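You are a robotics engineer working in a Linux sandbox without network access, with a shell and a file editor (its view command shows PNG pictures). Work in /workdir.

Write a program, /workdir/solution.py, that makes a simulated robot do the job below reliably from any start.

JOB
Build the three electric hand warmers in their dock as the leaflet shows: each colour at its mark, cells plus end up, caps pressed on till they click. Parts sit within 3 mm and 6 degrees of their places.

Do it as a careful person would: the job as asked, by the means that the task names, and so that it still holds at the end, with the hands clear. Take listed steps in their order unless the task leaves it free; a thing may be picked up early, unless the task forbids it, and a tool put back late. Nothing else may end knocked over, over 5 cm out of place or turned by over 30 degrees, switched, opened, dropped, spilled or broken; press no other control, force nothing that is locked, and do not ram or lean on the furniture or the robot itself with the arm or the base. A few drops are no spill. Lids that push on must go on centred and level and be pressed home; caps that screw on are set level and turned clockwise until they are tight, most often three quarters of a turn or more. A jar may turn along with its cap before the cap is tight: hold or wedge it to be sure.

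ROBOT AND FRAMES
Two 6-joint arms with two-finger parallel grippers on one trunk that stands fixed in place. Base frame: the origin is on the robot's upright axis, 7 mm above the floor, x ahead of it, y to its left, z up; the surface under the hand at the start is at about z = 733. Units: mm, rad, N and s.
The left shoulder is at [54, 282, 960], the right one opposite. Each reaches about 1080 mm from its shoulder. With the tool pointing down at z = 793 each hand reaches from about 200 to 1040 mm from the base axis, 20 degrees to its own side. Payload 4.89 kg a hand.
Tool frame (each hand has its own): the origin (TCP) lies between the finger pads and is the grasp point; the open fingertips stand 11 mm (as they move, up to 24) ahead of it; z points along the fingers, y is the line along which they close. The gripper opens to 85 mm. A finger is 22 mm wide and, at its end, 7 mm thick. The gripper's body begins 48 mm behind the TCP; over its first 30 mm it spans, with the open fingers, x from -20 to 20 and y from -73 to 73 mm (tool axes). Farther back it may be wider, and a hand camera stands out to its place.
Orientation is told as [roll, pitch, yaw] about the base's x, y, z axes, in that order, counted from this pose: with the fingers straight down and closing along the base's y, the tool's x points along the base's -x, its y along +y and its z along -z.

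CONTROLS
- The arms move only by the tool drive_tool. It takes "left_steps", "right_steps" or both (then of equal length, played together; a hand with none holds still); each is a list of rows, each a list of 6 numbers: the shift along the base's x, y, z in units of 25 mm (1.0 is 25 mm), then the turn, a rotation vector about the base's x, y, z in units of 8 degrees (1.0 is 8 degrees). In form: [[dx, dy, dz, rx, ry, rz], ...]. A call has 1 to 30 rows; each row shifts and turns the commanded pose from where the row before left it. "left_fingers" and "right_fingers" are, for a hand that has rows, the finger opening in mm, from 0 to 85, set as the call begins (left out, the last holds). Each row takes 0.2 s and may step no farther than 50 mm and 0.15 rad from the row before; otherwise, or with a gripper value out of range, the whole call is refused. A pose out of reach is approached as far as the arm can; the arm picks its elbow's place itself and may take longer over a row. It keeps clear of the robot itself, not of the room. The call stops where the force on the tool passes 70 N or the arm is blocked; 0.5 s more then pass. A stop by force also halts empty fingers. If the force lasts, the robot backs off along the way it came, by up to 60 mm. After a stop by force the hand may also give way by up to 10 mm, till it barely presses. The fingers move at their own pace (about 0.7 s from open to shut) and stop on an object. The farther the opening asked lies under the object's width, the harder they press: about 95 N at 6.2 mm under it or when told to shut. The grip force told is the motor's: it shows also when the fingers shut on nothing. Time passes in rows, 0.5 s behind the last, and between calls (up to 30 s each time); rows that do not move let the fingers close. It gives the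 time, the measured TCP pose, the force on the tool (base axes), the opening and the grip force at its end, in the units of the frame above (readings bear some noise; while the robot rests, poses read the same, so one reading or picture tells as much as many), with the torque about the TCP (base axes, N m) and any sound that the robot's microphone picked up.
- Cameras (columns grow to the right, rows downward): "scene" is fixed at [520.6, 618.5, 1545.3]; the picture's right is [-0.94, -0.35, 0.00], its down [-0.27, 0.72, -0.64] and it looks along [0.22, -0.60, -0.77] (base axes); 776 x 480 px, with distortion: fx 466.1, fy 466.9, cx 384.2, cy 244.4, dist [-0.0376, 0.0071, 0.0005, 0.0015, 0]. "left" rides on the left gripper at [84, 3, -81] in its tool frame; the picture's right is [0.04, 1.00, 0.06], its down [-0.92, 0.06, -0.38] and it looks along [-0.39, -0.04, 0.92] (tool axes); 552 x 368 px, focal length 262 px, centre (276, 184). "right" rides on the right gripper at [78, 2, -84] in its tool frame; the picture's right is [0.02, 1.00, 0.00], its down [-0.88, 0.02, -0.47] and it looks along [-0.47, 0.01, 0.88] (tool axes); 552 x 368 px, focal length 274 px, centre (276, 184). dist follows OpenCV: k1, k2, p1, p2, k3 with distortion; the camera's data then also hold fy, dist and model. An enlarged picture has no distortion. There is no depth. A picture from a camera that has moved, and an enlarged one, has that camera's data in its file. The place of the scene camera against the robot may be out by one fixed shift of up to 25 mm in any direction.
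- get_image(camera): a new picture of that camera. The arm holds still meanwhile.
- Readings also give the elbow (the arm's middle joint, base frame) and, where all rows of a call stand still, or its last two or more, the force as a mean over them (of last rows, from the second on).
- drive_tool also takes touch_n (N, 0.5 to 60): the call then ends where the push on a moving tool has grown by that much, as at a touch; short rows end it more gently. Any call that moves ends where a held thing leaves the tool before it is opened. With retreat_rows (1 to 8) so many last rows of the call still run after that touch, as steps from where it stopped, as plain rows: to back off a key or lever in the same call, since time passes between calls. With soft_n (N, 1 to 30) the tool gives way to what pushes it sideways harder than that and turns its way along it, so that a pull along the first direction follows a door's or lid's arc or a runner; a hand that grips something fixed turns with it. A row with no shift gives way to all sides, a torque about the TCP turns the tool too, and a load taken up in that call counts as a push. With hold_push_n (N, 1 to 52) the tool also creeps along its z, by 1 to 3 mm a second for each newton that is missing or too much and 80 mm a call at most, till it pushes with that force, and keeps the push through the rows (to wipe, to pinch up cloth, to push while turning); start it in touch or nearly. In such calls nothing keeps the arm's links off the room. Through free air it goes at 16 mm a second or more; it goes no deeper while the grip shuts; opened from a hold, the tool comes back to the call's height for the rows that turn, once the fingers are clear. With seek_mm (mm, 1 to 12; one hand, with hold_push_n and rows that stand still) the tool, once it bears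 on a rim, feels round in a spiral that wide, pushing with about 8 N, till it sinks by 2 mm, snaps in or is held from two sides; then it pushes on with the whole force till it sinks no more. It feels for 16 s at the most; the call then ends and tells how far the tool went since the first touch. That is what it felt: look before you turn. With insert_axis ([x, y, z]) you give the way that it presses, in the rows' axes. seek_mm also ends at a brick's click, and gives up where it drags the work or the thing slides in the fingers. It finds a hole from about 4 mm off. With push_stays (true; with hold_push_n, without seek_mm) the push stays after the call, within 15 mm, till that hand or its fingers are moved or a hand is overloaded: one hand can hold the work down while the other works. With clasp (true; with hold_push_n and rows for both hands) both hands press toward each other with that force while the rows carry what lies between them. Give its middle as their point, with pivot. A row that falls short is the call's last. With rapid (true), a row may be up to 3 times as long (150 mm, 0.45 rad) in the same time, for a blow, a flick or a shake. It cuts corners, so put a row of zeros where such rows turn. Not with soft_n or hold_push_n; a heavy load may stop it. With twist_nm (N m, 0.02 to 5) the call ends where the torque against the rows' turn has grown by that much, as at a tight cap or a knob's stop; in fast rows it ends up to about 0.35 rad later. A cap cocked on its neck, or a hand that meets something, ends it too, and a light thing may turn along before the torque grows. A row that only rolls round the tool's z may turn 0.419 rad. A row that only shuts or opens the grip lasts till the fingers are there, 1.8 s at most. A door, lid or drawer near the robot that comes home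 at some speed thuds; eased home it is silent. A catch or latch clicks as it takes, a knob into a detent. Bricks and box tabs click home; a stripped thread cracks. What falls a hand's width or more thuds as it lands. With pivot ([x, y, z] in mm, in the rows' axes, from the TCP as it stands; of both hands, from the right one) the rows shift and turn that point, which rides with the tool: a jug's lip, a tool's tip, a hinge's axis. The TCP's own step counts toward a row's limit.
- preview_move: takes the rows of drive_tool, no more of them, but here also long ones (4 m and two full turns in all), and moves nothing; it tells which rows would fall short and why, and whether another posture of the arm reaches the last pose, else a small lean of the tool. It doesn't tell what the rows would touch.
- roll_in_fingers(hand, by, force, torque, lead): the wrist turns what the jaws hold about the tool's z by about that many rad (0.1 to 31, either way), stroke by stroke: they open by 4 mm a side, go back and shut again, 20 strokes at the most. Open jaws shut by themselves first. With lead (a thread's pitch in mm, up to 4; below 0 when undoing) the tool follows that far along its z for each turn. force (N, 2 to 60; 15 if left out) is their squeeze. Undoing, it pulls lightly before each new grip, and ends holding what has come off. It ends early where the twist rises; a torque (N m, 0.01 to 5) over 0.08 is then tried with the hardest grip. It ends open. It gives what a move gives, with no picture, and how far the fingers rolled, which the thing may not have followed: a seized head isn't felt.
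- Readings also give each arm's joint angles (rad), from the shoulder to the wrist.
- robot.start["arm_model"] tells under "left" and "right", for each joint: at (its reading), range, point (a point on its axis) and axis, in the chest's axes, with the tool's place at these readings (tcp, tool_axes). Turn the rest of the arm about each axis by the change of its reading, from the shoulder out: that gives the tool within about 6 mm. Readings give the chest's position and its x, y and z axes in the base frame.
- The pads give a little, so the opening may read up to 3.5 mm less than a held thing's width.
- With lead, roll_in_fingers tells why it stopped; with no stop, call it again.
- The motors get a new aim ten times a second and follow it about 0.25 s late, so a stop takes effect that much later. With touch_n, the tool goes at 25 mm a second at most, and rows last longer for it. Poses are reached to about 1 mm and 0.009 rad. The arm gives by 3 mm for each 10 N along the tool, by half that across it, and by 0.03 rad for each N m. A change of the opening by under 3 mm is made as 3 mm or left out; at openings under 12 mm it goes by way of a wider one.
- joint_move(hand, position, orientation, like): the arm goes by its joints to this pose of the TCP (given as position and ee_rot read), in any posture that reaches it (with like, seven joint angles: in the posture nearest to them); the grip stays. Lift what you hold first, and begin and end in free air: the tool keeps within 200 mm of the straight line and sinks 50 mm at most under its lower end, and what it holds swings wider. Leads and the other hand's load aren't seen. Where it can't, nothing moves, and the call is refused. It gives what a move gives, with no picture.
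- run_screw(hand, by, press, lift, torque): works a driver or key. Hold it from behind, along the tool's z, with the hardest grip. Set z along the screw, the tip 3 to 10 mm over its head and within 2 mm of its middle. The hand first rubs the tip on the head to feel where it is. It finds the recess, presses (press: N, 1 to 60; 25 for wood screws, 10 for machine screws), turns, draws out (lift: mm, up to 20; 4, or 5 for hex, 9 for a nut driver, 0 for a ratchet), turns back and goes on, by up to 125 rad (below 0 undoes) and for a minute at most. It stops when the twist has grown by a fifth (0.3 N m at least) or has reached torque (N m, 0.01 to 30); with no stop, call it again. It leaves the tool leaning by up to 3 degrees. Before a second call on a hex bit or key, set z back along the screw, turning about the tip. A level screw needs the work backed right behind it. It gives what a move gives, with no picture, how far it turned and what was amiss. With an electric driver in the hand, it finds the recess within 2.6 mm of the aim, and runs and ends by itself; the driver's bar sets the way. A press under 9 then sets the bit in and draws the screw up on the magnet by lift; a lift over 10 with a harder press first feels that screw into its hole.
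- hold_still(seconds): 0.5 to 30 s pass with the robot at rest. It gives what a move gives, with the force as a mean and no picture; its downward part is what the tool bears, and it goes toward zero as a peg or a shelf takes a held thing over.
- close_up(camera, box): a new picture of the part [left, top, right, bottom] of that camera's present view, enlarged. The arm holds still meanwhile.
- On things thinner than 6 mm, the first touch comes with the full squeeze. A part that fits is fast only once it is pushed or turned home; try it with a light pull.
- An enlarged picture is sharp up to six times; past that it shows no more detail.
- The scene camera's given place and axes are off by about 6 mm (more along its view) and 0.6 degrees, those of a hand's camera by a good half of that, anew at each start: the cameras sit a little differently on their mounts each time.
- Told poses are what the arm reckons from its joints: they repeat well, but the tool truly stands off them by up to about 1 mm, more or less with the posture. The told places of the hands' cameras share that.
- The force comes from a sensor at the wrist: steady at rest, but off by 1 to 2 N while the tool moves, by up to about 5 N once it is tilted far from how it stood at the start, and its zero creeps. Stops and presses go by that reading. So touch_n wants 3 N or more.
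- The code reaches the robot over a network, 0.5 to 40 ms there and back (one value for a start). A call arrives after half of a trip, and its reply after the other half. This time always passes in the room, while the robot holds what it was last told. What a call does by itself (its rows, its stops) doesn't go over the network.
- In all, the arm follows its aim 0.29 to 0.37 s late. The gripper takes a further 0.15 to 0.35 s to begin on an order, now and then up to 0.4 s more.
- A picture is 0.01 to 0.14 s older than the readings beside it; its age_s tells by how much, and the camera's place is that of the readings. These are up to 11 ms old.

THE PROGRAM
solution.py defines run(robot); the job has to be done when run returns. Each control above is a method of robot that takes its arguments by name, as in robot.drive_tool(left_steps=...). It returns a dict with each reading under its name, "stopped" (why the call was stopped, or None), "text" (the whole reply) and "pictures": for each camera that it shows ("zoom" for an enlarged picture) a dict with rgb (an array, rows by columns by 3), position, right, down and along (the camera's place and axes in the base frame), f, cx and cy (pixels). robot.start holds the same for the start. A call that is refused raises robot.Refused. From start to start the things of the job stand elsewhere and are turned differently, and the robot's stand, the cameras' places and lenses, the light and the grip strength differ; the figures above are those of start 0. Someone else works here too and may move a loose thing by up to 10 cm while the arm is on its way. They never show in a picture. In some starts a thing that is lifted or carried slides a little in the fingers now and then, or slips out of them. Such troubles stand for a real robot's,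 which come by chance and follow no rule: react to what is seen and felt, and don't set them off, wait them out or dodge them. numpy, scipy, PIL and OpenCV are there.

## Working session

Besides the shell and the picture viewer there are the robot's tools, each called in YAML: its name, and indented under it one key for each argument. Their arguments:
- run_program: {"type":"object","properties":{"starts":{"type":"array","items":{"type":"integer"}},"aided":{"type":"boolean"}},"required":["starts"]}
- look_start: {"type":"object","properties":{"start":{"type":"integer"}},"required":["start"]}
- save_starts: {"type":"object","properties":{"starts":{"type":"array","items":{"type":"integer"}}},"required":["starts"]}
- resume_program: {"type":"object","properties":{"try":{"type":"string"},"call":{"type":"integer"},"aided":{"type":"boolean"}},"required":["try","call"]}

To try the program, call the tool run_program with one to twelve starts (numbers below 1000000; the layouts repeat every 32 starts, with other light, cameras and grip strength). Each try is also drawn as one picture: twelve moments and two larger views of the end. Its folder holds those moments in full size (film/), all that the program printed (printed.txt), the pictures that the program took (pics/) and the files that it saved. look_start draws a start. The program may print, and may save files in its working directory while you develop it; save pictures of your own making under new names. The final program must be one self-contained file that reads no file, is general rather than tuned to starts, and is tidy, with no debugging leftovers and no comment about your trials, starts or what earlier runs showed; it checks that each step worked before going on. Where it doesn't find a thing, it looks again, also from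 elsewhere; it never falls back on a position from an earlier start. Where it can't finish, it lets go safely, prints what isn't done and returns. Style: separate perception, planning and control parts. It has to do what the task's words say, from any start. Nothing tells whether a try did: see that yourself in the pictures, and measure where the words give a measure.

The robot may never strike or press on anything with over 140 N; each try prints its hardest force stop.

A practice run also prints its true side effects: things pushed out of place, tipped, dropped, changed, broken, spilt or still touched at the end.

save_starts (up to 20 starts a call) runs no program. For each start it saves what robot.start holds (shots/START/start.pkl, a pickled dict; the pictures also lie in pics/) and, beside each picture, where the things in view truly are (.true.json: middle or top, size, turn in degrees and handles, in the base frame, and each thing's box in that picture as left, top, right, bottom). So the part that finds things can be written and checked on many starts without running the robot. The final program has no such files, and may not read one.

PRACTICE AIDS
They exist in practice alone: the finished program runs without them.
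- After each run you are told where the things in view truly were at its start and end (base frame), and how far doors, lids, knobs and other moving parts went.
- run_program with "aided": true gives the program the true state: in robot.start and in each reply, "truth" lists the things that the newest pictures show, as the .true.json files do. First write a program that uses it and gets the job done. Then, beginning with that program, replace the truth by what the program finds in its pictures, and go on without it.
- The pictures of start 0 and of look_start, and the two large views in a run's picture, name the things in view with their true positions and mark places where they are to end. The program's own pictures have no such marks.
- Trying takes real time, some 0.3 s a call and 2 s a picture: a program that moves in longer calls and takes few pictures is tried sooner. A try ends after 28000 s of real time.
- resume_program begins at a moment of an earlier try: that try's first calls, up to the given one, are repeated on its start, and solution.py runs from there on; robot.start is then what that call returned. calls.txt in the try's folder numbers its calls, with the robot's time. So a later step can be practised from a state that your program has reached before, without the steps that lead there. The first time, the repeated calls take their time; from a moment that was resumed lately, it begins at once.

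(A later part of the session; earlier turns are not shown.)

```bash
cd /workdir && cat src/3_dock* src/4_room*
```

```text
# ======================================================================================
# Perception: the dock, which also serves to calibrate the hand cameras
# ======================================================================================

WORK_LEVEL = 740.0  # about where the table is; its height is then measured on the dock


def blobs(image, least):
    """The middles of the patches of at least so many pixels where the image is over a half."""
    _, _, stats, middles = cv2.connectedComponentsWithStats((image > 0.5).astype(np.uint8))
    return middles[1:][stats[1:, cv2.CC_STAT_AREA] >= least]


def dock_guesses(view):
    """Dock poses that fit three differently coloured marks in a row."""
    level = WORK_LEVEL + DOCK_HEIGHT
    marks = [view.on_level(blobs(view.paint(colour), 25), level) for colour in COLOURS]
    for triple in itertools.product(*marks):
        for k in range(3):
            first, middle, last = np.roll(triple, k, 0)
            if (abs(np.linalg.norm(last - first) / (2 * DOCK_PITCH) - 1) < 0.2
                    and np.linalg.norm((first + last) / 2 - middle) < 6):
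                scale = np.linalg.norm(last - first) / (2 * DOCK_PITCH)
                for flip in (0, 180):
                    pose = shift(*(first + middle + last) / 3) @ turn(z=heading(last - first) + flip)
                    yield pose @ shift(y=-MARK_OFFSET * scale), scale


def find_dock(views):
    """The dock's rough pose and scale, or None."""
    best, most = None, 0.0
    for view in views:
        for pose, scale in dock_guesses(view):
            shape = dock_shape(scale)
            pose, support = fit_pose(shape, pose, [view], [3, 3, 3, 0.3, 0.3, 1])
            evidence = support * view.shows(apply(pose, np.vstack(shape.lines))).mean()
            if support > 0.6 and evidence > most:
                best, most = (shift(*pose[:3, 3]) @ turn(z=heading(pose[:3, 0])), scale), evidence
    return best


def sightings(shape, pose, view, freedom, reaches):
    """Points of the shape and the pixels where this view alone shows them: a list of one or none."""
    pose, support = fit_pose(shape, pose, [view], freedom, reaches=reaches)
    points = find_edges(shape, pose, view, 2).points[::6]
    return [(view, apply(inverse(pose), points), view.project(points))] if support > 0.65 and len(points) > 12 else []


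def calibrate(views, dock, scale):
    """Fits the cameras' mounts, the dock's pose and its scale to how the dock and the fingers appear."""
    cameras = list(dict.fromkeys(view.camera for view in views))
    freedom = np.r_[20, 20, 20, 1e-3, 1e-3, 3, 10, np.tile([4, 4, 4, 0.4, 0.4, 0.4], len(cameras))]
    of_dock, of_fingers = [], []
    for view in views:
        of_dock += sightings(dock_shape(scale), dock, view, [8, 8, 6, 0.4, 0.4, 1], (24, 8, 3, 1.5))
        unmasked = copy.copy(view)
        unmasked.gripper = []
        of_fingers += sightings(pad_shape(view.opening), view.tool, unmasked, [4, 4, 4, 0.4, 0.4, 0.4], (14, 5, 2, 1))

    def misses(view, points, pixels):
        mm = np.linalg.norm(view.eye - points.mean(0)) / view.focal
        return (view.project(points) - pixels).ravel() * mm * 6 / np.sqrt(len(points))

    def misfit(change):
        for camera, vector in zip(cameras, change[7:].reshape(-1, 6)):
            camera.mount = camera.told_mount @ nudge(vector)
        pose, growth = dock @ nudge(change), 1 + change[6] / 100
        return np.concatenate([misses(view, apply(pose, points * growth), pixels) for view, points, pixels in of_dock]
                              + [misses(view, apply(view.tool, points), pixels) for view, points, pixels in of_fingers]
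                              + [change / freedom])

    change = least_squares(misfit, np.zeros(len(freedom)), loss="soft_l1", x_scale=freedom).x
    misfit(change)
    return dock @ nudge(change), scale * (1 + change[6] / 100)


def read_marks(views, dock, scale):
    """For each colour, how far along the dock its mark lies."""
    places = np.array([-DOCK_PITCH, 0, DOCK_PITCH])
    votes = np.zeros((len(COLOURS), len(places)))
    for view, (k, x) in itertools.product(views, enumerate(places)):
        points = apply(dock, spread(ring(30, 4, 0, 1, x, MARK_OFFSET), 4)[0] * scale)
        points = points[view.shows(points)]
        if len(points):
            votes[:, k] += [look_up(view.paint(colour), view.project(points)[None]).sum() for colour in COLOURS]
    return dict(zip(COLOURS, places[linear_sum_assignment(-votes)[1]] * scale))


# ======================================================================================
# Perception: the table seen from above, and what stands in the way on it
# ======================================================================================

class Grid:
    """Square cells over a stretch of the table; rows run along x, columns along y."""

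    def __init__(self, low, high, step):
        self.low, self.step = np.array(low, float), step
        self.shape = tuple(int(n) for n in np.ceil((np.array(high) - self.low) / step))

    def cells(self, points):
        """Row and column of the cell under each point; beyond the border, of the nearest cell."""
        index = np.rint((np.asarray(points)[..., :2] - self.low) / self.step).astype(int)
        return index[..., 0].clip(0, self.shape[0] - 1), index[..., 1].clip(0, self.shape[1] - 1)

    def places(self, rows, columns):
        return self.low + self.step * np.stack([rows, columns], -1)

    def filled(self, image, points, value):
        """The image, with the value drawn over the convex outline of the points."""
        sixteenths = np.rint((points[:, 1::-1] - self.low[::-1]) / self.step * 16).astype(np.int32)
        return cv2.fillConvexPoly(image, cv2.convexHull(sixteenths), float(value), shift=4)

    def lay(self, view, image, z):
        """An image of the view, as it falls on the level z."""
        lens = np.array([[view.focal, 0, view.centre[0]], [0, view.focal, view.centre[1]], [0, 0, 1]])
        level = np.c_[[0, self.step, 0], [self.step, 0, 0], np.r_[self.low, z] - view.eye]
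        return cv2.warpPerspective(image, lens @ view.pose[:3, :3].T @ level, self.shape[::-1],
                                   flags=cv2.INTER_LINEAR | cv2.WARP_INVERSE_MAP)


WORKSPACE = ((350, -900), (1250, 750))
TRAY_FLOOR = 6.0
TRAY_RIM = 11.5
SOCKET_HEIGHT = 22.0


def disc(radius):
    return cv2.getStructuringElement(cv2.MORPH_ELLIPSE, (2 * round(radius) + 1,) * 2)


def find_trays(views, z):
    """The four corners of each wooden tray."""
    grid = Grid(*WORKSPACE, 3)
    wood, seen = np.zeros(grid.shape), np.zeros(grid.shape)
    for view in views:
        mask = view.clear_of_gripper().astype(np.float32)
        wood += grid.lay(view, view.paint("wood") * mask, z)
        seen += grid.lay(view, (view.paint("wood") + view.paint("pale")) * mask, z)
    wooden = cv2.morphologyEx((wood > 0.5 * seen + 0.2).astype(np.uint8), cv2.MORPH_OPEN, disc(2))
    trays = []
    for contour in cv2.findContours(wooden, cv2.RETR_EXTERNAL, cv2.CHAIN_APPROX_SIMPLE)[0]:
        rectangle = cv2.minAreaRect(contour)
        if 120 < min(rectangle[1]) * grid.step and max(rectangle[1]) * grid.step < 420:
            trays.append(grid.places(*cv2.boxPoints(rectangle).T[::-1]))
    return trays


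def find_sockets(views, tray, table, scale):
    """The top outlines of the six sockets for cells, if this tray has them."""
    places = [(x * scale, y * scale) for x in (10, 80) for y in (-72.5, 2.5, 77.5)]
    outer, inner = ([ring(size * scale, size * scale, 2.5, SOCKET_HEIGHT, *place) for place in places]
                    for size in (27.5, 21.5))
    shape = Shape([solid(top, top * [1, 1, 0.3]) for top in outer], outer + inner)
    middle = np.r_[tray.mean(0), table]
    views = best_views(views, middle)
    fits = [fit_pose(shape, shift(*middle) @ turn(z=heading(tray[1] - tray[0]) + quarter), views, [3, 3, 0.5, 0, 0, 1])
            for quarter in (0, 90, 180, 270)]
    pose, support = max(fits, key=lambda fit: fit[1])
    return [apply(pose, top) for top in outer] if support > 0.4 else []


def clutter(view, known, table):
    """Two images: where the view shows something other than bare table, and where it can tell.

    It cannot tell behind the gripper and in front of known things, given by their corners.
    """
    telling = view.clear_of_gripper()
    for corners in known:
        cv2.fillConvexPoly(telling, cv2.convexHull(view.project(corners).clip(-5000, 5000).astype(np.int32)), 0)
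    telling = cv2.erode(telling, disc(4))
    tones = cv2.GaussianBlur(view.tones, (0, 0), 0.8)
    detail = np.linalg.norm(tones - cv2.GaussianBlur(tones, (0, 0), 2.0), axis=2)
    busy = (detail > 2.0 + 2 * np.percentile(detail, 35)) | (view.paint("pale") < 0.02)
    busy = cv2.morphologyEx(busy * telling, cv2.MORPH_OPEN, np.ones((2, 2)))
    busy = cv2.morphologyEx(busy, cv2.MORPH_CLOSE, disc(25 * view.focal / (view.eye[2] - table)))
    return np.dstack([busy * telling, telling]).astype(np.float32)


def find_obstacles(views, grid, table, known):
    """Top outlines of the things that are not among the known ones, and which cells are bare table.

    A cell counts as taken from the table up to the first level through which several views see bare table.
    """
    images = [clutter(view, known, table) for view in views]

    def votes(z):
        return cv2.split(sum(grid.lay(view, image, table + z) for view, image in zip(views, images)))

    busy, telling = votes(5)
    labels = ndimage.label(ndimage.binary_opening(busy < 0.5 * telling - 0.5, disc(2)))[0]
    bare = labels == np.bincount(labels.ravel(), minlength=2)[1:].argmax() + 1
    top = grid.filled(np.zeros(grid.shape, np.uint8), grid.places(*np.nonzero(bare)), 1)
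    standing = (cv2.erode(top, disc(3)) > 0) & (busy > 0.7 * telling) & (telling > 1.5)
    heights = np.zeros(grid.shape, np.float32)
    for z in range(15, 260, 10):
        busy, telling = votes(z)
        standing &= telling - busy < 0.7 + 0.25 * telling
        heights[standing] = z + 10

    obstacles = []
    labels, count = ndimage.label(ndimage.binary_dilation(heights > 0, disc(2)))
    for label in range(1, count + 1):
        cells = np.nonzero((labels == label) & (heights > 0))
        places, height = grid.places(*cells), np.percentile(heights[cells], 90)
        if len(places) * grid.step ** 2 > 15000 and places[:, 0].mean() > grid.places(*np.nonzero(bare))[:, 0].mean():
            obstacles += leaning_board(places, table)
        elif len(places) * grid.step ** 2 > 200:
            obstacles.append(np.c_[places, np.full(len(places), table + height)])
    return obstacles, bare


def leaning_board(places, table):
    """Steps that cover the leaflet, which rises from the front edge of the places that it hides."""
    hull = places[ConvexHull(places).vertices]
    legs = np.roll(hull, -1, 0) - hull
    front = unit(legs[legs[:, 1].argmin()])
    depth = places @ [-front[1], front[0]]
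    steps = [(places[depth - depth.min() >= back], table + 60 + 2 * back) for back in range(0, 110, 10)]
    return [np.c_[step, np.full(len(step), z)] for step, z in steps if len(step)]
```

```bash
cd /workdir && cat src/5_parts* src/6_bench*
```

```text
# ======================================================================================
# Perception: the loose parts
# ======================================================================================

# The ways in which a part can rest, each with the range of turns that look different.
RESTS = {"upright": (np.eye(4), 180), "broad side": (turn(x=90), 360), "narrow side": (turn(y=90), 360),
         "upside down": (turn(x=180), 180)}
LOOSE_FREEDOM = np.array([3.0, 3.0, 1.0, 3.0, 3.0, 7.0])


@dataclass(eq=False)
class Part:
    """A part in some pose; `merit` tells from 0 to 1 how well pictures bear that out."""
    kind: str
    shape: Shape
    pose: np.ndarray
    colour: str = ""
    merit: float = 0.0

    def __str__(self):
        return f"{self.colour} {self.kind}".strip()

    @property
    def solids(self):
        return [apply(self.pose, points) for points in self.shape.solids]

    @property
    def tipped(self):
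        """By how many quarter turns the part is off upright."""
        return round(angle_between(self.pose[:3, 2], UP) / 90)

    @property
    def middle(self):
        return apply(self.pose, self.shape.middle)

    @property
    def box(self):
        return self.pose, self.shape.low, self.shape.high

    def turns_end_to(self, end, view):
        return end == AROUND or angle_between(end * self.pose[:3, 2], view.eye - self.middle) < 62

    def end_for_end(self):
        return replace(self, pose=self.pose @ shift(*self.shape.middle) @ turn(x=180) @ shift(*-self.shape.middle))

    def overlaps(self, other):
        if np.linalg.norm(self.middle - other.middle) > 80:
            return False
        lattice = np.array(list(itertools.product((-0.3, 0, 0.3), repeat=3)))
        for one, two in ((self, other), (other, self)):
            inner = apply(inverse(two.pose) @ one.pose, one.shape.middle + lattice * one.shape.size)
            if (np.abs(inner - two.shape.middle) < 0.42 * two.shape.size).all(1).any():
                return True
        return False


def resting(shape, rest):
    """The pose in which the shape rests that way on the level z = 0, its middle over the origin."""
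    pose = RESTS[rest][0] @ shift(*-shape.middle)
    return shift(z=-apply(pose, shape.corners)[:, 2].min()) @ pose


def patch_pixels(part, points, view, blockers):
    """Where the view shows those of the part's surface points that it can see."""
    points = apply(part.pose, points[~part.shape.hides(points, apply(inverse(part.pose), view.eye))])
    return view.project(points[view.shows(points, blockers)])[None]


def likeness(part, views, blockers):
    """From 0 to 1: whether each of the part's patches that can be seen has the right paint."""
    shares = []
    for paint, end, points in part.shape.patches:
        places = [(view, patch_pixels(part, points, view, blockers)) for view in views if part.turns_end_to(end, view)]
        values = [value for view, pixels in places if pixels.size for value in look_up(view.paints[paint], pixels)[0]]
        if len(values) >= 3:
            shares.append(np.mean(values) / 255)
    return float(ramp(min(shares), 0.04, 0.25) * ramp(np.mean(shares), 0.2, 0.45)) if shares else 0.0


def hue_of(part, views, blockers):
    points = next(points for paint, _, points in part.shape.patches if paint == "tint")
    total = np.zeros(3)
    for view in views:
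        pixels = patch_pixels(part, points, view, blockers)
        if pixels.size:
            total += look_up(view.paint("tint"), pixels)[0] @ (look_up(view.rgb, pixels)[0] * view.camera.gains)
    return float(cv2.cvtColor(total.astype(np.float32)[None, None], cv2.COLOR_RGB2HSV)[0, 0, 0])


def refit(part, views, freedom=LOOSE_FREEDOM, blockers=(), **options):
    """The part moved to where the views show it, with its merit there."""
    pose, support = fit_pose(part.shape, part.pose, views, freedom, blockers, **options)
    part = replace(part, pose=pose)
    return replace(part, merit=support * likeness(part, views, blockers))


def telling_views(part, views, count):
    """The best few views of the part, and the best ones of each of its ends."""
    chosen = []
    for end in (AROUND, TOP, BOTTOM):
        facing = [view for view in views if part.turns_end_to(end, view)]
        chosen += best_views(facing, part.middle, count if end == AROUND else 2)
    return list(dict.fromkeys(chosen))


def paint_volumes(views, grid, levels):
    """For the parts' paints: the share of views that show it at each place over the grid."""
    paints = ("tint", "green", "dark")
    total = np.zeros((len(levels), *grid.shape, 4), np.float32)
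    for view in views:
        holes = disc(5 * view.focal / (view.eye[2] - levels[0]))
        layers = [cv2.morphologyEx(view.paint(paint), cv2.MORPH_CLOSE, holes) for paint in paints]
        image = np.dstack([*layers, np.ones_like(layers[0])]) * view.clear_of_gripper()[..., None]
        for level, z in zip(total, levels):
            level += grid.lay(view, image, z)
    return {paint: total[..., k] / np.maximum(total[..., 3], 2) for k, paint in enumerate(paints)}


def propose(views, shapes, grid, floor):
    """Candidates: poses in which a part has its paint inside it and not around it."""
    levels = floor.min() + np.arange(0, 80 + np.ptp(floor), grid.step)
    volumes = paint_volumes(views, grid, levels)
    ground = np.rint((floor - levels[0]) / grid.step).astype(int)
    proposals = []
    for kind, shape in shapes.items():
        patches = [(volumes[paint], points[::2]) for paint, end, points in shape.patches if end == AROUND]
        rows, columns = np.nonzero(np.take_along_axis(patches[0][0], ground[None] + 2, 0)[0] > 0.3)
        bases = np.ravel_multi_index((ground[rows, columns], rows, columns), patches[0][0].shape)

        def paint_at(pose, growth):
            samples = []
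            for volume, points in patches:
                points = apply(pose, points + growth * 2 * (points - shape.middle) / shape.size)
                x, y, z = np.rint(points / grid.step).astype(int).T
                samples.append(volume.take(bases[:, None] + (z.clip(0) * grid.shape[0] + x) * grid.shape[1] + y, mode="clip"))
            return np.hstack(samples).mean(1)

        for rest, (_, span) in RESTS.items():
            if kind == "cell" and rest == "narrow side":
                continue
            poses = [turn(z=yaw) @ resting(shape, rest) for yaw in range(0, span, 12)]
            scores = np.array([paint_at(pose, -2.5) - 0.7 * paint_at(pose, 7) for pose in poses])
            best = np.zeros(grid.shape, np.float32)
            best[rows, columns] = scores.max(0)
            peaks = (best == cv2.dilate(best, disc(12 / grid.step))) & (best > 0.3)
            for k in np.nonzero(peaks[rows, columns])[0]:
                place = shift(*grid.places(rows[k], columns[k]), floor[rows[k], columns[k]])
                proposals.append(Part(kind, shape, place @ poses[scores[:, k].argmax()]))
    return proposals + [part.end_for_end() for part in proposals if part.tipped == 1 and part.kind != "core"]


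def try_candidates(candidates, views, count, blockers):
    """The candidates that have some merit once each is fitted in its best few views."""
    fitted = []
    for candidate in candidates:
        swallowed = any(other.merit > 0.55 and other.shape.size.prod() > 2.5 * candidate.shape.size.prod()
                        and other.overlaps(candidate) for other in fitted)
        if not swallowed:
            around = [other.box for other in blockers if not other.overlaps(candidate)]
            fitted.append(refit(candidate, telling_views(candidate, views, count), blockers=around))
    return [part for part in fitted if part.merit > 0.3]


def winners(parts, least):
    """The best of the parts, no two in the same place; in doubt a part counts as upright."""
    def rank(part):
        return part.merit * (0.88 if part.tipped else 1.0)

    chosen = []
    for part in sorted(parts, key=rank, reverse=True):
        if rank(part) > least and not any(part.overlaps(other) for other in chosen):
            chosen.append(part)
    return chosen


def name_colours(parts, colours, views, blockers):
    """Gives each of some parts of one kind another of the colours, by its hue."""
    hues = [hue_of(part, best_views(views, part.middle, 4), [other.box for other in blockers if other is not part])
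            for part in parts]
    misfit = wrapped(np.array(hues)[:, None] - [np.mean(HUES[colour]) for colour in colours]) ** 2
    for row, column in zip(*linear_sum_assignment(misfit)):
        parts[row].colour = colours[column]


# ======================================================================================
# Perception: all that is known about the workplace
# ======================================================================================

# The leaflet's steps in their order: how high above the pocket's floor each kind sits, and where along it.
STEPS = {"core": (0.0, (0,)), "shell": (14.2, (0,)), "cell": (14.2, (-BAY_OFFSET, BAY_OFFSET)),
         "bridge": (70.8, (0,)), "cap": (58.2, (0,))}
# How far above its seat each kind meets what it goes into or over.
ENTRY = {"core": 10.0, "shell": 49.5, "cell": 49.5, "bridge": 8.6, "cap": 27.1}
TINTED = ("core", "shell", "cap")


@dataclass(eq=False)
class Seat:
    """The place of one part in the warmer of some colour, in the dock's frame.

    It is `filled` once a part is in it, and `done` once that part is known to be home.
    """
    kind: str
    warmer: str
    local: np.ndarray
    filled: bool = False
    done: bool = False

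    def __str__(self):
        return f"{self.kind} of the {self.warmer} warmer"

    def takes(self, part):
        return part.kind == self.kind and part.colour in ("", self.warmer)


class Bench:
    """The table with the dock, the trays, the parts and whatever else stands on it."""

    def __init__(self, views, dock, scale):
        self.dock, self.scale = dock, scale
        self.dock_shape = dock_shape(scale)
        self.shapes = part_shapes(scale)
        self.table = dock[2, 3] - DOCK_HEIGHT * scale
        self.seats = [Seat(kind, colour, shift(mark + x * scale, 0, (z - POCKET_DEPTH) * scale))
                      for kind, (z, places) in STEPS.items()
                      for colour, mark in read_marks(views, dock, scale).items() for x in places]
        self.grid = Grid(*WORKSPACE, 4)
        self.bare = np.zeros(self.grid.shape, bool)
        self.trays, self.sockets, self.obstacles, self.loose = [], [], [], []
        self.awkward = []  # tool poses in which a step has failed

    def step(self):
        """The kind of part whose turn it is; None when all is built."""
        return next((seat.kind for seat in self.seats if not seat.done), None)

    def open_seats(self, kind):
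        return [seat for seat in self.seats if seat.kind == kind and not seat.filled]

    def part_at(self, seat):
        return Part(seat.kind, self.shapes[seat.kind], self.dock @ seat.local, seat.warmer * (seat.kind in TINTED))

    def entered(self, part, seat):
        """Whether the part is in the seat, or far enough on its way into it to be pressed home."""
        offset = part.middle - self.part_at(seat).middle
        twist = 0 if seat.kind == "cell" else wrapped(2 * (heading(part.pose[:3, 0]) - heading(self.dock[:3, 0]))) / 2
        return (np.linalg.norm(offset[:2]) < 3.5 and -4 < offset[2] < ENTRY[seat.kind] * self.scale - 3
                and angle_between(part.pose[:3, 2], UP) < 8 and abs(twist) < 7)

    def seated(self):
        return [self.part_at(seat) for seat in self.seats if seat.filled]

    def blockers(self, but=None):
        """Boxes round everything that may hide a part."""
        dock = self.dock, self.dock_shape.low, self.dock_shape.high
        return [dock] + [part.box for part in self.loose + self.seated() if part is not but]

    def supports(self):
        """Top outlines of what parts may rest on, other than the table."""
        return ([np.c_[tray, np.full(4, self.table + TRAY_FLOOR)] for tray in self.trays]
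                + [apply(self.dock, self.dock_shape.corners)])

    def rims(self):
        rims = []
        for tray in self.trays:
            inner = tray + 10 * unit(tray.mean(0) - tray)
            rims += [np.c_[[tray[k - 1], tray[k], inner[k - 1], inner[k]], np.full(4, self.table + TRAY_RIM)]
                     for k in range(4)]
        return rims

    def outlines(self, but=None):
        """Point sets that cover everything on the table, each up to its highest point."""
        parts = [points for part in self.loose + self.seated() if part is not but for points in part.solids]
        return self.supports() + self.rims() + self.sockets + self.obstacles + parts

    def relief(self, grid, outlines):
        heights = np.full(grid.shape, self.table, np.float32)
        for points in sorted(outlines, key=lambda points: points[:, 2].max()):
            grid.filled(heights, points, points[:, 2].max())
        return heights

    def follow_dock(self, views):
        """Refits the dock to the views; tells whether they show it near where it was."""
        pose, support = fit_pose(self.dock_shape, self.dock, best_views(views, self.dock[:3, 3], 10),
                                 [3, 3, 0, 0, 0, 1], self.blockers()[1:])
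        if support > 0.55:
            self.dock = pose
        return support > 0.55

    def sight_seat(self, seat, view, held):
        """The seat's pose by a close view of the dock and of what is built on it; None if they are elsewhere."""
        built = [other for other in self.seats if other.filled and other.warmer == seat.warmer]
        pieces = [(self.dock_shape, np.eye(4))] + [(self.shapes[other.kind], other.local) for other in built]
        shape = Shape([apply(local, points) for piece, local in pieces for points in piece.solids],
                      [apply(local, points) for piece, local in pieces for points in piece.lines])
        blockers = [held.box] + [self.part_at(other).box for other in self.seats if other.filled and other not in built]
        pose, support = fit_pose(shape, self.dock, [view], [1, 1, 0.4, 0, 0, 0.5], blockers,
                                 frame=self.part_at(seat).pose, reaches=(6, 3, 1.5))
        return pose @ seat.local if support > 0.5 else None

    def find_candidates(self, views):
        """Takes in the trays from an overview, and gives whatever in it may be a loose part."""
        self.trays = find_trays(views, self.table + TRAY_RIM)
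        self.sockets = [top for tray in self.trays for top in find_sockets(views, tray, self.table, self.scale)]
        shapes = {kind: shape for kind, shape in self.shapes.items() if self.open_seats(kind)}
        seated = self.seated()
        proposals = [part for part in propose(views, shapes, self.grid, self.relief(self.grid, self.supports()))
                     if not any(part.overlaps(other) for other in seated)]
        proposals += [replace(self.part_at(seat), pose=shift(z=z) @ self.part_at(seat).pose)
                      for seat in self.open_seats(self.step()) for z in np.arange(0, ENTRY[seat.kind], 5)]
        return try_candidates(proposals, views, 6, seated)

    def shortlist(self, candidates, least, spare=0):
        """The best candidates of each kind, as many as are still needed and some to spare."""
        best = winners(candidates, least)
        return [part for kind in STEPS
                for part in [part for part in best if part.kind == kind][:len(self.open_seats(kind)) + spare]]

    def take_stock(self, candidates, overview, close_views):
        """Decides which candidates are the loose parts; all else on the table is an obstacle."""
        views = overview + close_views
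        likely = self.shortlist(candidates, 0.4) + self.seated()
        self.loose = self.shortlist(try_candidates(candidates, views, 3, likely), 0.48)
        for kind in TINTED:
            parts = [part for part in self.loose if part.kind == kind]
            if parts:
                name_colours(parts, [seat.warmer for seat in self.open_seats(kind)], views, self.loose)
        for seat in self.open_seats(self.step()):
            for part in self.loose:
                if seat.takes(part) and self.entered(part, seat):
                    seat.filled = True
                    self.loose.remove(part)
                    break
        known = ([np.vstack([top, top - [0, 0, TRAY_FLOOR], top + [0, 0, TRAY_RIM - TRAY_FLOOR]]) for top in self.supports()]
                 + self.sockets + [np.vstack(part.solids) for part in self.loose + self.seated()])
        self.obstacles, self.bare = find_obstacles(overview, self.grid, self.table, known)
```

```bash
cd /workdir && cat src/7_plan* src/8_control*
```

```text
# ======================================================================================
# Planning: what the arms reach and what they must keep clear of
# ======================================================================================

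SHOULDER = np.array([60.0, 420.0, 960.0])  # where the left arm's first two axes meet
UPPER_ARM, FOREARM, WRIST_OFFSET, WRIST_LINK, HAND_LENGTH = 425.0, 392.0, 134.0, 100.0, 242.0
ARM_RADIUS = 60.0
MOST_STRETCH = 806.0
MOST_ROLL = 155.0
MOST_LEAN = 52.0


def parking_pose(side):
    return shift(400, 470 * SIDES[side], 1080) @ FINGERS_DOWN


class Posture:
    """How an arm stands for each of an array of tool poses."""

    def __init__(self, side, tools):
        self.side, self.tools = side, tools
        shoulder = SHOULDER * [1, SIDES[side], 1]
        axis = tools[:, :3, 2]
        wrist = tools[:, :3, 3] - HAND_LENGTH * axis
        x, y, _ = (wrist - shoulder).T
        bearing = np.arctan2(y, x) + SIDES[side] * np.arcsin((WRIST_OFFSET / np.hypot(x, y)).clip(0, 1))
        self.ahead = np.c_[np.cos(bearing), np.sin(bearing), 0 * bearing]
        link = unit(np.cross(axis, np.cross(UP, self.ahead)))
        knee = wrist - WRIST_LINK * link
        out, up = ((knee - shoulder) * self.ahead).sum(1), knee[:, 2] - shoulder[2]
        self.bearing = np.degrees(bearing)
        self.stretch = np.hypot(out, up)
        self.roll = np.degrees(np.arctan2((np.cross(axis, link) * tools[:, :3, 0]).sum(1), -(link * tools[:, :3, 0]).sum(1)))
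        self.lean = np.degrees(np.arccos(-axis[:, 2].clip(-1, 1)))

        cosine = (UPPER_ARM ** 2 + self.stretch ** 2 - FOREARM ** 2) / (2 * UPPER_ARM * self.stretch)
        rise = (np.arctan2(up, out) + np.arccos(cosine.clip(-1, 1)))[:, None]
        elbow = shoulder + UPPER_ARM * (np.cos(rise) * self.ahead + np.sin(rise) * UP)
        cuff = shoulder + out[:, None] * self.ahead + up[:, None] * UP
        forearm = [cuff + share * (elbow - cuff) for share in np.linspace(0, 1, 7)]
        self.spine = np.stack([wrist + 45 * axis, wrist, (wrist + knee) / 2, knee, (knee + cuff) / 2, *forearm], 1)

    def strain(self):
        """A cost for each pose: infinite where the arm cannot go, or would come near the other one."""
        other = parking_pose(self.side)[:2, 3] * [1, -1]
        apart = np.minimum(np.linalg.norm(self.tools[:, :2, 3] - other, axis=1),
                           np.linalg.norm(self.spine[:, 1, :2] - other, axis=1))
        possible = (self.stretch < MOST_STRETCH) & (np.abs(self.roll) < MOST_ROLL) & (self.lean < MOST_LEAN) & (apart > 280)
        cost = (self.lean / 25) ** 2 + 0.4 * (self.roll / MOST_ROLL) ** 2 + ramp(self.stretch, 780, MOST_STRETCH)
        return np.where(possible, cost, np.inf)


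def within_reach(side, tools):
    """The poses, each drawn toward the shoulder as far as it takes to reach it."""
    tools = np.array(tools)
    for _ in range(6):
        posture = Posture(side, tools)
        tools[:, :3, 3] -= posture.ahead * (posture.stretch - MOST_STRETCH).clip(0)[:, None]
    return tools


def box_surface(low, high, gap):
    axes = [np.linspace(a, b, int(np.ceil((b - a) / gap)) + 1) for a, b in zip(low, high)]
    points = np.stack(np.meshgrid(*axes), -1).reshape(-1, 3)
    return points[((points == low) | (points == high)).any(1)]


@functools.lru_cache
def hand_points(opening):
    """Points all over the hand and its camera in the tool frame, with some room to spare behind the fingers."""
    fittings = [((30, -24, -125), (104, 24, -74)), ((-62, -24, -125), (-30, 24, -78))]
    clouds = []
    for low, high in gripper_boxes(opening) + fittings:
        spare = 0 if high[2] > -40 else 5
        clouds.append(box_surface(np.subtract(low, spare), np.add(high, spare), 14 if spare else 5.5))
    return np.vstack(clouds)


def carried(tools, points):
    """Points of the tool frame, for each of an array of tool poses."""
    tools = tools.astype(np.float32)
    return points.astype(np.float32) @ tools[:, :3, :3].transpose(0, 2, 1) + tools[:, None, :3, 3]


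class Terrain:
    """The bench as a relief: what is above it can also be reached straight from above."""

    # Room kept beside and under the hand, and what it costs to have less.
    MARGINS = ((10, 2.5, 0.5), (4, 2.5, 1.5), (2, 2.0, 4.0), (0, 1.5, np.inf))

    def __init__(self, bench, but=None):
        self.grid = Grid(*WORKSPACE, 2)
        self.awkward = bench.awkward
        self.widened = {0: bench.relief(self.grid, bench.outlines(but))}

    def intrusion(self, points, margin):
        """How deep each set of points dips into the relief when that is widened by the margin."""
        if margin not in self.widened:
            rounds = int(np.ceil(margin / 10))
            self.widened[margin] = cv2.dilate(self.widened[0], disc(margin / rounds / self.grid.step), iterations=rounds)
        return (self.widened[margin][self.grid.cells(points)] - points[..., 2]).max(-1)

    def crowding(self, tools, opening):
        """A cost for each tool pose: the closer the hand comes to things, the higher."""
        points = carried(tools, hand_points(round(opening)))
        cost, close = np.zeros(len(tools)), np.arange(len(tools))
        for beside, under, price in self.MARGINS:
            close = close[self.intrusion(points[close], beside) > -under]
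            cost[close] = price
        return cost

    def costs(self, tools, opening, rise=80):
        """For each arm, what it costs to come down to each of the tool poses."""
        costs = {}
        for side in SIDES:
            posture = Posture(side, tools)
            cost = np.maximum(posture.strain(), Posture(side, shift(z=rise) @ tools).strain())
            costs[side] = np.where(self.intrusion(posture.spine, ARM_RADIUS) > -ARM_RADIUS, np.inf, cost)
        wanted = np.isfinite(np.minimum(*costs.values())) & (np.abs(tools[:, 2, 1]) < 0.5)
        crowding = np.full(len(tools), np.inf)
        crowding[wanted] = self.crowding(tools[wanted], opening)
        for pose in self.awkward:
            crowding += 5 * (np.abs((tools - pose) / [0.35, 0.35, 0.35, 20]).max((1, 2)) < 1)
        return {side: cost + crowding for side, cost in costs.items()}

    def path(self, side, start, goal, opening, load):
        """Tool poses that lead up from the start, over everything on the way, and down to the goal."""
        ends = np.array([np.r_[pose[:3, 3], swing_and_yaw(side, pose)] for pose in (start, goal)])
        change = ends[1] - ends[0]
        count = int(max(np.linalg.norm(change[:3]) / 40, np.linalg.norm(change[3:]) / 7)) + 2
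        tools = [shift(*row[:3]) @ turn(*row[3:5]) @ turn(z=row[5]) @ FINGERS_DOWN for row in np.linspace(*ends, count)]
        points = hand_points(round(opening))
        if load:
            points = np.vstack([points, apply(load.pose, box_surface(load.shape.low, load.shape.high, 10))])
        for _ in range(3):
            tools = within_reach(side, tools)
            lift = np.maximum(self.intrusion(carried(tools, points), 20) + 15,
                              self.intrusion(Posture(side, tools).spine, ARM_RADIUS + 10) + ARM_RADIUS)
            needed = np.maximum(ndimage.maximum_filter1d(tools[:, 2, 3] + lift, 3), tools[:, 2, 3])
            tools[:, 2, 3] = np.minimum(np.maximum.accumulate(needed), np.maximum.accumulate(needed[::-1])[::-1])
        above = [shift(z=np.clip(near[2, 3] - pose[2, 3], 0, 60)) @ pose for pose, near in ((start, tools[0]), (goal, tools[-1]))]
        return [above[0], *tools, above[1], goal]


def swing_and_yaw(side, tool):
    """A tool orientation as a swing about x and y after a yaw, counted the way that the wrist can turn."""
    swing = unit(np.cross(-UP, tool[:3, 2])) * angle_between(-UP, tool[:3, 2])
    bearing = Posture(side, tool[None]).bearing[0]
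    return swing[0], swing[1], bearing + wrapped(heading(-(turn(*-swing) @ tool)[:3, 0]) - bearing)


# ======================================================================================
# Planning: grasps, moves and places to look from
# ======================================================================================

FINGER_GAP = 8.0  # by so much the open fingers are wider than the part
# The flat of each kind that the pads may take: half its length along x and y, and its lower and upper end.
FLATS = {"core": (19, 8.5, 16, 63.7), "shell": (18, 7.5, 0, 44), "cap": (18, 7.5, 0, 32), "cell": (0, 0, 1.4, 62.3),
         "bridge": (19, 8.5, 0, 9.9)}
# A cell is let go this far above its seat at most, so that the fingers can hold it lower down.
SLACK = {"cell": 8.0}


class Grasps:
    """The ways to take one kind of part, as tool poses in its frame.

    The array `tools` is indexed by grip and by the turns about the part's axis that leave it
    the same; `widths` and `costs` are indexed by grip.
    """

    def __init__(self, kind, shape, scale):
        half_x, half_y, low, high = np.multiply(FLATS[kind], scale)
        self.spins = np.array([turn(z=angle) for angle in range(0, 360, 15 if kind == "cell" else 180)])
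        size = np.ptp(max(shape.solids, key=lambda points: np.ptp(points[:, 2])), axis=0)
        grips = []
        for quarter, width, half in [(0, size[1], half_x)] + [(90, size[0], half_y)] * (kind != "cell"):
            flat = np.array([(x, 0, z) for x in np.linspace(-half, half, 9) for z in np.arange(low + 0.25, high, 0.5)])
            for x, z, lead, tilt in self.pinches(half, low, high):
                tool = shift(x, 0, z) @ turn(y=tilt) @ FINGERS_DOWN @ shift(z=lead - fingertip(width))
                cost = self.looseness(flat, tool, width) + 0.5 * (x != 0) + 0.3 * (quarter != 0)
                if np.isfinite(cost) and self.fits(shape, turn(z=quarter) @ tool, width):
                    grips.append((self.spins @ turn(z=quarter) @ tool, width, cost))
        if kind == "cell":
            length = shape.size[2]
            grips.append((self.spins @ shift(*shape.middle) @ turn(x=90) @ shift(z=6 - fingertip(length)), length, 4.0))
            grips.append((grips[-1][0] @ turn(z=180), length, 4.0))
        self.tools, self.widths, self.costs = (np.array(column) for column in zip(*grips))

    @staticmethod
    def pinches(half, low, high):
        """Points (x, z) of a flat, how far the fingertips reach past them, and the fingers' angle from the part's axis."""
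        depths = ((1, 0), (3, 1), (4, 3), (6, 5), (9, 0), (9, 7), (13, 2), (13, 11))
        depths = [(down, lead) for down, lead in depths if down < high - low - 2]
        pinches = [(x, high - down, lead, tilt) for x in ((0, -9, 9) if half > 12 else (0,)) for down, lead in depths
                   for tilt in (0, 8, 16, 24, 32, 40, 45, 50)]
        pinches += [(0, low + down, lead, tilt) for down, lead in depths for tilt in (135, 155, 180)]
        pinches += [(max(half - 4, 0), z, lead, tilt) for z in np.arange(high - 4, low + 3, -9) for lead in (2, 6)
                    for tilt in (45, 68, 90, 112, 135)]
        return dict.fromkeys(pinches + [(-x, z, lead, wrapped(-tilt)) for x, z, lead, tilt in pinches])

    @staticmethod
    def looseness(flat, tool, width):
        """A cost that grows as less of the flat lies under the pad."""
        x, _, z = apply(inverse(tool), flat).T
        touched = flat[(np.abs(x) < PAD_WIDTH / 2) & (z < fingertip(width)) & (z > fingertip(width) - PAD_LENGTH)]
        if not len(touched):
            return np.inf
        depth = 0.5 * len(touched) / min(9, 9 * PAD_WIDTH / (np.ptp(flat[:, 0]) + 1e-6))
        return 15 / depth if depth > 3 else np.inf

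    @staticmethod
    def fits(shape, tool, width):
        """Whether the part keeps clear of the palm."""
        x, _, z = apply(inverse(tool), box_surface(shape.low, shape.high, 8)).T
        return not ((np.abs(x) < 24) & (z < fingertip(width) - 48)).any()

    def costs_at(self, terrain, pose):
        """For each arm, the cost of each grip and turn on a part in this pose."""
        costs = {side: np.zeros(self.tools.shape[:2]) for side in SIDES}
        for width in np.unique(self.widths):
            chosen = self.widths == width
            for side, cost in terrain.costs((pose @ self.tools[chosen]).reshape(-1, 4, 4), width + FINGER_GAP).items():
                costs[side][chosen] = cost.reshape(-1, len(self.spins))
        return costs

    def best(self, taking, leaving):
        """The cheapest way to serve both ends: its cost, arm, width, and the grasp at each end."""
        totals = {side: taking[side] + (leaving[side].min(1) + self.costs)[:, None] for side in SIDES}
        side = min(SIDES, key=lambda side: totals[side].min())
        grip, spin = np.unravel_index(totals[side].argmin(), totals[side].shape)
        release = self.tools[grip, leaving[side][grip].argmin()]
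        return totals[side].min(), side, self.widths[grip], self.tools[grip, spin], release

    def righting(self, tipped):
        """Costs that leave only those grips with which a tipped part can be turned a quarter toward upright."""
        angles = np.degrees(np.arccos(-self.tools[:, :, 2, 2].clip(-1, 1)))
        return dict.fromkeys(SIDES, np.where(np.abs(angles - (90 * tipped - 45)) < 6, 15.0 * tipped, np.inf))


@dataclass
class Move:
    """Taking a part and bringing it to a seat, or else to a spot on the table where it can be taken better.

    `grasp` and `release` are the tool's poses in the frames of the part and of its goal.
    """
    cost: float
    side: str
    width: float
    grasp: np.ndarray
    release: np.ndarray
    part: Part
    seat: Seat = None
    spot: np.ndarray = None

    @property
    def spin(self):
        """The turn about its own axis with which the part arrives at its goal."""
        return self.release @ inverse(self.grasp)


class Planner:
    DETOUR = 3.0  # the cost of setting a part down on the way

    def __init__(self, bench, cameras):
        self.bench, self.cameras = bench, cameras
        self.grasps = {kind: Grasps(kind, shape, bench.scale) for kind, shape in bench.shapes.items()}

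    def release_pose(self, seat):
        return shift(z=SLACK.get(seat.kind, 0.0)) @ self.bench.part_at(seat).pose

    def next_move(self, kind):
        """The best move toward filling the open seats of this kind, or None."""
        grasps, seats = self.grasps[kind], self.bench.open_seats(kind)
        parts = [part for part in self.bench.loose if part.kind == kind]
        if not parts:
            return None
        terrain = Terrain(self.bench)
        taking = [grasps.costs_at(Terrain(self.bench, but=part), part.pose) for part in parts]
        leaving = [grasps.costs_at(terrain, self.release_pose(seat)) for seat in seats]
        moves = [[Move(*grasps.best(take, leave), part, seat) for seat, leave in zip(seats, leaving)]
                 for part, take in zip(parts, taking)]
        table = [[min(move.cost, 50) + 1000 * (not move.seat.takes(move.part)) for move in row] for row in moves]
        for row, column in sorted(zip(*linear_sum_assignment(table)), key=lambda pair: table[pair[0]][pair[1]]):
            move = moves[row][column]
            if move.cost > 2.5 * self.DETOUR:
                move = min([move, *self.detours(move.part, taking[row], leaving[column])], key=lambda move: move.cost)
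            if np.isfinite(move.cost):
                return move
        return None

    def detours(self, part, taking, leaving):
        """Moves that set the part down on the table, no more tipped than it is, costed all the way to its seat."""
        grasps, terrain = self.grasps[part.kind], Terrain(self.bench, but=part)
        for there in self.spots(part):
            if there.tipped <= part.tipped:
                costs = grasps.costs_at(terrain, there.pose)
                move = Move(*grasps.best(taking, costs), part, spot=there.pose)
                move.cost += self.DETOUR + grasps.best(costs, grasps.righting(there.tipped) if there.tipped else leaving)[0]
                yield move

    def spots(self, part):
        """The part in all the poses in which it could rest on free places of the table."""
        for place, (rest, (_, span)) in itertools.product(self.free_places(part), RESTS.items()):
            if part.kind == "cell":
                span = {"broad side": span, "narrow side": 0}.get(rest, 1)
            for yaw in range(0, span, 45):
                yield replace(part, pose=shift(*place, self.bench.table) @ turn(z=yaw) @ resting(part.shape, rest))

    def free_places(self, part, count=3):
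        """Roomy places on the bare table, near the part and the dock."""
        grid = self.bench.grid
        free = self.bench.bare & (self.bench.relief(grid, self.bench.outlines(but=part)) < self.bench.table + 1)
        room = ndimage.distance_transform_edt(free) * grid.step
        places, room = grid.places(*np.nonzero(room > 50)), room[room > 50]
        wanted = (self.bench.dock[:2, 3] + part.middle[:2]) / 2 * [0, 0.6] + [640, 0]
        worth = np.minimum(room, 100) - 0.25 * np.linalg.norm(places - wanted, axis=1)
        for _ in range(count):
            if len(places):
                best = places[worth.argmax()]
                yield best
                apart = np.linalg.norm(places - best, axis=1) > 110
                places, worth = places[apart], worth[apart]

    def laying_aside(self, side, part, tool, width):
        """The tool pose that lays the held part on a free place of the table, upright if it can be."""
        spots = list(self.spots(part))
        tools = np.array([there.pose @ inverse(part.pose) @ tool for there in spots])
        costs = Terrain(self.bench).costs(tools, width + FINGER_GAP)[side]
        return tools[(costs + [10 * there.tipped for there in spots]).argmin()]

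    def viewing(self, point, direction):
        """The arm and tool pose from which a camera sees the point from about that direction."""
        turns = [turn(z=yaw) @ turn(y=tilt) @ FINGERS_DOWN for yaw in range(0, 360, 15) for tilt in range(-40, 31, 10)]
        terrain, options = Terrain(self.bench), []
        for (side, camera), distance in itertools.product(self.cameras.items(), (230, 310)):
            tools = shift(*point) @ np.array(turns) @ shift(*-apply(camera.mount, [0, -0.15 * distance, distance]))
            askew = 1 - unit((tools @ camera.mount)[:, :3, 3] - point) @ unit(direction)
            costs = terrain.costs(shift(z=-20) @ tools, FULL_OPENING, rise=20)[side] + 40 * askew
            options.append((costs.min(), side, tools[costs.argmin()]))
        return min(options, key=lambda option: option[0])[1:]

    def pressing(self, point, opening, yaws):
        """The arm and tool pose that put the fingertips' lower edge on the point, or None."""
        tools = np.array([shift(*point) @ turn(z=yaw) @ turn(y=tilt) @ FINGERS_DOWN for yaw in yaws for tilt in range(-36, 37, 6)])
        corners = carried(tools, pad_shape(opening).corners)
        lowest = corners[..., 2] < corners[..., 2].min(1, keepdims=True) + 0.01
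        tools[:, :3, 3] += point - (corners * lowest[..., None]).sum(1) / lowest.sum(1, keepdims=True)
        costs = Terrain(self.bench).costs(shift(z=4) @ tools, opening, rise=30)
        side = min(SIDES, key=lambda side: costs[side].min())
        return (side, tools[costs[side].argmin()]) if np.isfinite(costs[side].min()) else None


LOOKING_HEIGHT = WORK_LEVEL + 280


def survey_poses(side, trays):
    """Where one arm looks from to cover its half of the workplace, which the trays mark out."""
    middles = sorted((tray.mean(0) for tray in trays), key=lambda middle: middle[1])
    frame = shift(*np.mean([middles[0], middles[-1]], 0), LOOKING_HEIGHT) @ turn(z=heading(middles[-1] - middles[0]) - 90)
    stations = [(-230, 420, 0), (-230, 250, 0), (-230, 80, 0), (-90, 80, 0), (-90, 250, 0), (-90, 420, 0),
                (50, 420, 0), (50, 250, 0), (50, 80, 0), (50, 150, -130), (50, 290, -130), (20, 400, -110)]
    return within_reach(side, [frame @ shift(x, y * SIDES[side]) @ turn(z=yaw * SIDES[side]) @ FINGERS_DOWN
                               for x, y, yaw in stations])


def inspection_poses(place):
    """The arm that is nearer to a place, and three poses from which it sees the place from different sides."""
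    side = "left" if place[1] > 0 else "right"
    frame = shift(*place[:2], LOOKING_HEIGHT) @ turn(z=heading(place - SHOULDER * [1, SIDES[side], 1]))
    return side, within_reach(side, [frame @ shift(x, y) @ turn(-y / 10, tilt) @ FINGERS_DOWN
                                     for x, y, tilt in ((-60, 110, -12), (70, 0, -6), (-60, -110, -12))])


# ======================================================================================
# Control
# ======================================================================================

class Setback(Exception):
    """A step did not work out, in the given tool pose if that may have been the reason."""

    def __init__(self, what, tool=None):
        super().__init__(what)
        self.tool = tool


class Arm:
    """One arm with its gripper and camera."""

    SQUEEZE = 5.0  # the fingers are told to close this far under a part's width

    def __init__(self, robot, side):
        self.robot, self.side = robot, side
        self.snaps = 0
        self.load = None  # the part in the hand, with its pose in the tool frame
        self.read(robot.start)
        self.aim = self.pose
        self.camera = Camera(robot.start["pictures"][side], self.pose)

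    def read(self, reply):
        self.pose = shift(*reply[f"{self.side}_position"])
        self.pose[:3, :3] = Rotation.from_euler("xyz", reply[f"{self.side}_ee_rot"]).as_matrix() @ FINGERS_DOWN[:3, :3]
        self.force = np.array(reply[f"{self.side}_contact_force"], float)
        self.opening = reply[f"{self.side}_opening"]
        self.holding = reply[f"{self.side}_finger_force"] > 6 and self.opening > 5
        self.snaps += any(line.startswith("heard") and ("snap" in line or "click" in line) for line in reply["text"].splitlines())

    def follow(self, poses, pace=48.0, fingers=None, **options):
        """Drives through the poses, `pace` mm a row at most; tells whether it got to the end."""
        rows, aims = [], [self.aim]
        for pose in poses:
            start = aims[-1]
            step = np.r_[pose[:3, 3] - start[:3, 3], as_vector(pose @ inverse(start))[3:]]
            count = int(np.ceil(max(np.linalg.norm(step[:3]) / pace, np.linalg.norm(step[3:]) / 8.4) - 1e-6))
            for share in np.arange(1, count + 1) / max(count, 1):
                rows.append((step / count / [25, 25, 25, 8, 8, 8]).tolist())
                aims.append(placed(turn(*share * step[3:]) @ start, start[:3, 3] + share * step[:3]))
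        rows.append([0.0] * 6)
        if fingers is not None:
            options[f"{self.side}_fingers"] = float(np.clip(fingers, 0, FULL_OPENING))
        for first in range(0, len(rows), 30):
            reply = self.robot.drive_tool(**{f"{self.side}_steps": rows[first:first + 30]}, **options)
            self.read(reply)
            if self.load and not self.holding:
                lost, self.load, self.aim = self.load, None, self.pose
                raise Setback(f"the {lost} slipped out of the fingers")
            if reply["stopped"]:
                self.aim = self.pose
                return False
        # The arm keeps its own aim; it can differ from the reading only by the arm's small steps.
        limit = np.repeat([0.6, 0.3], 3)
        self.aim = self.pose @ nudge(as_vector(inverse(self.pose) @ aims[-1]).clip(-limit, limit))
        return True

    def go(self, poses, pace=48.0, fingers=None):
        """Drives through poses in free air."""
        if not self.follow(poses, pace, fingers):
            raise Setback(f"the {self.side} arm was stopped on its way")

    def distance_to(self, pose):
        return np.linalg.norm((self.pose - pose)[:3, 3])

    def carried(self):
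        """The part in the hand, where it now is."""
        return replace(self.load, pose=self.pose @ self.load.pose)

    def rise(self, height, pace=20.0):
        return self.follow([shift(z=height) @ self.aim], pace)

    def feel_to(self, pose, force):
        """Goes slowly to the pose, but stops at a touch; tells whether it got there."""
        return self.follow([pose], pace=5.0, touch_n=force)

    def set_fingers(self, opening):
        self.follow([], fingers=opening)

    def look(self):
        return View(self.robot.get_image(camera=self.side)["pictures"][self.side], self.camera, self.opening)

    def look_at(self, point, radius):
        """An enlarged view of a ball of this radius round the point."""
        x, y, depth = apply(inverse(self.pose @ self.camera.mount), point)
        frame = self.camera.frame
        half = frame / 2 * np.clip(2 * radius * self.camera.focal / depth / frame[1], 1 / 6, 1)
        middle = np.clip(self.camera.centre + self.camera.focal * np.array([x, y]) / depth, half, frame - half)
        box = np.rint([*(middle - half), *(middle + half)]).astype(int).tolist()
        return View(self.robot.close_up(camera=self.side, box=box)["pictures"]["zoom"], self.camera, self.opening)
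```

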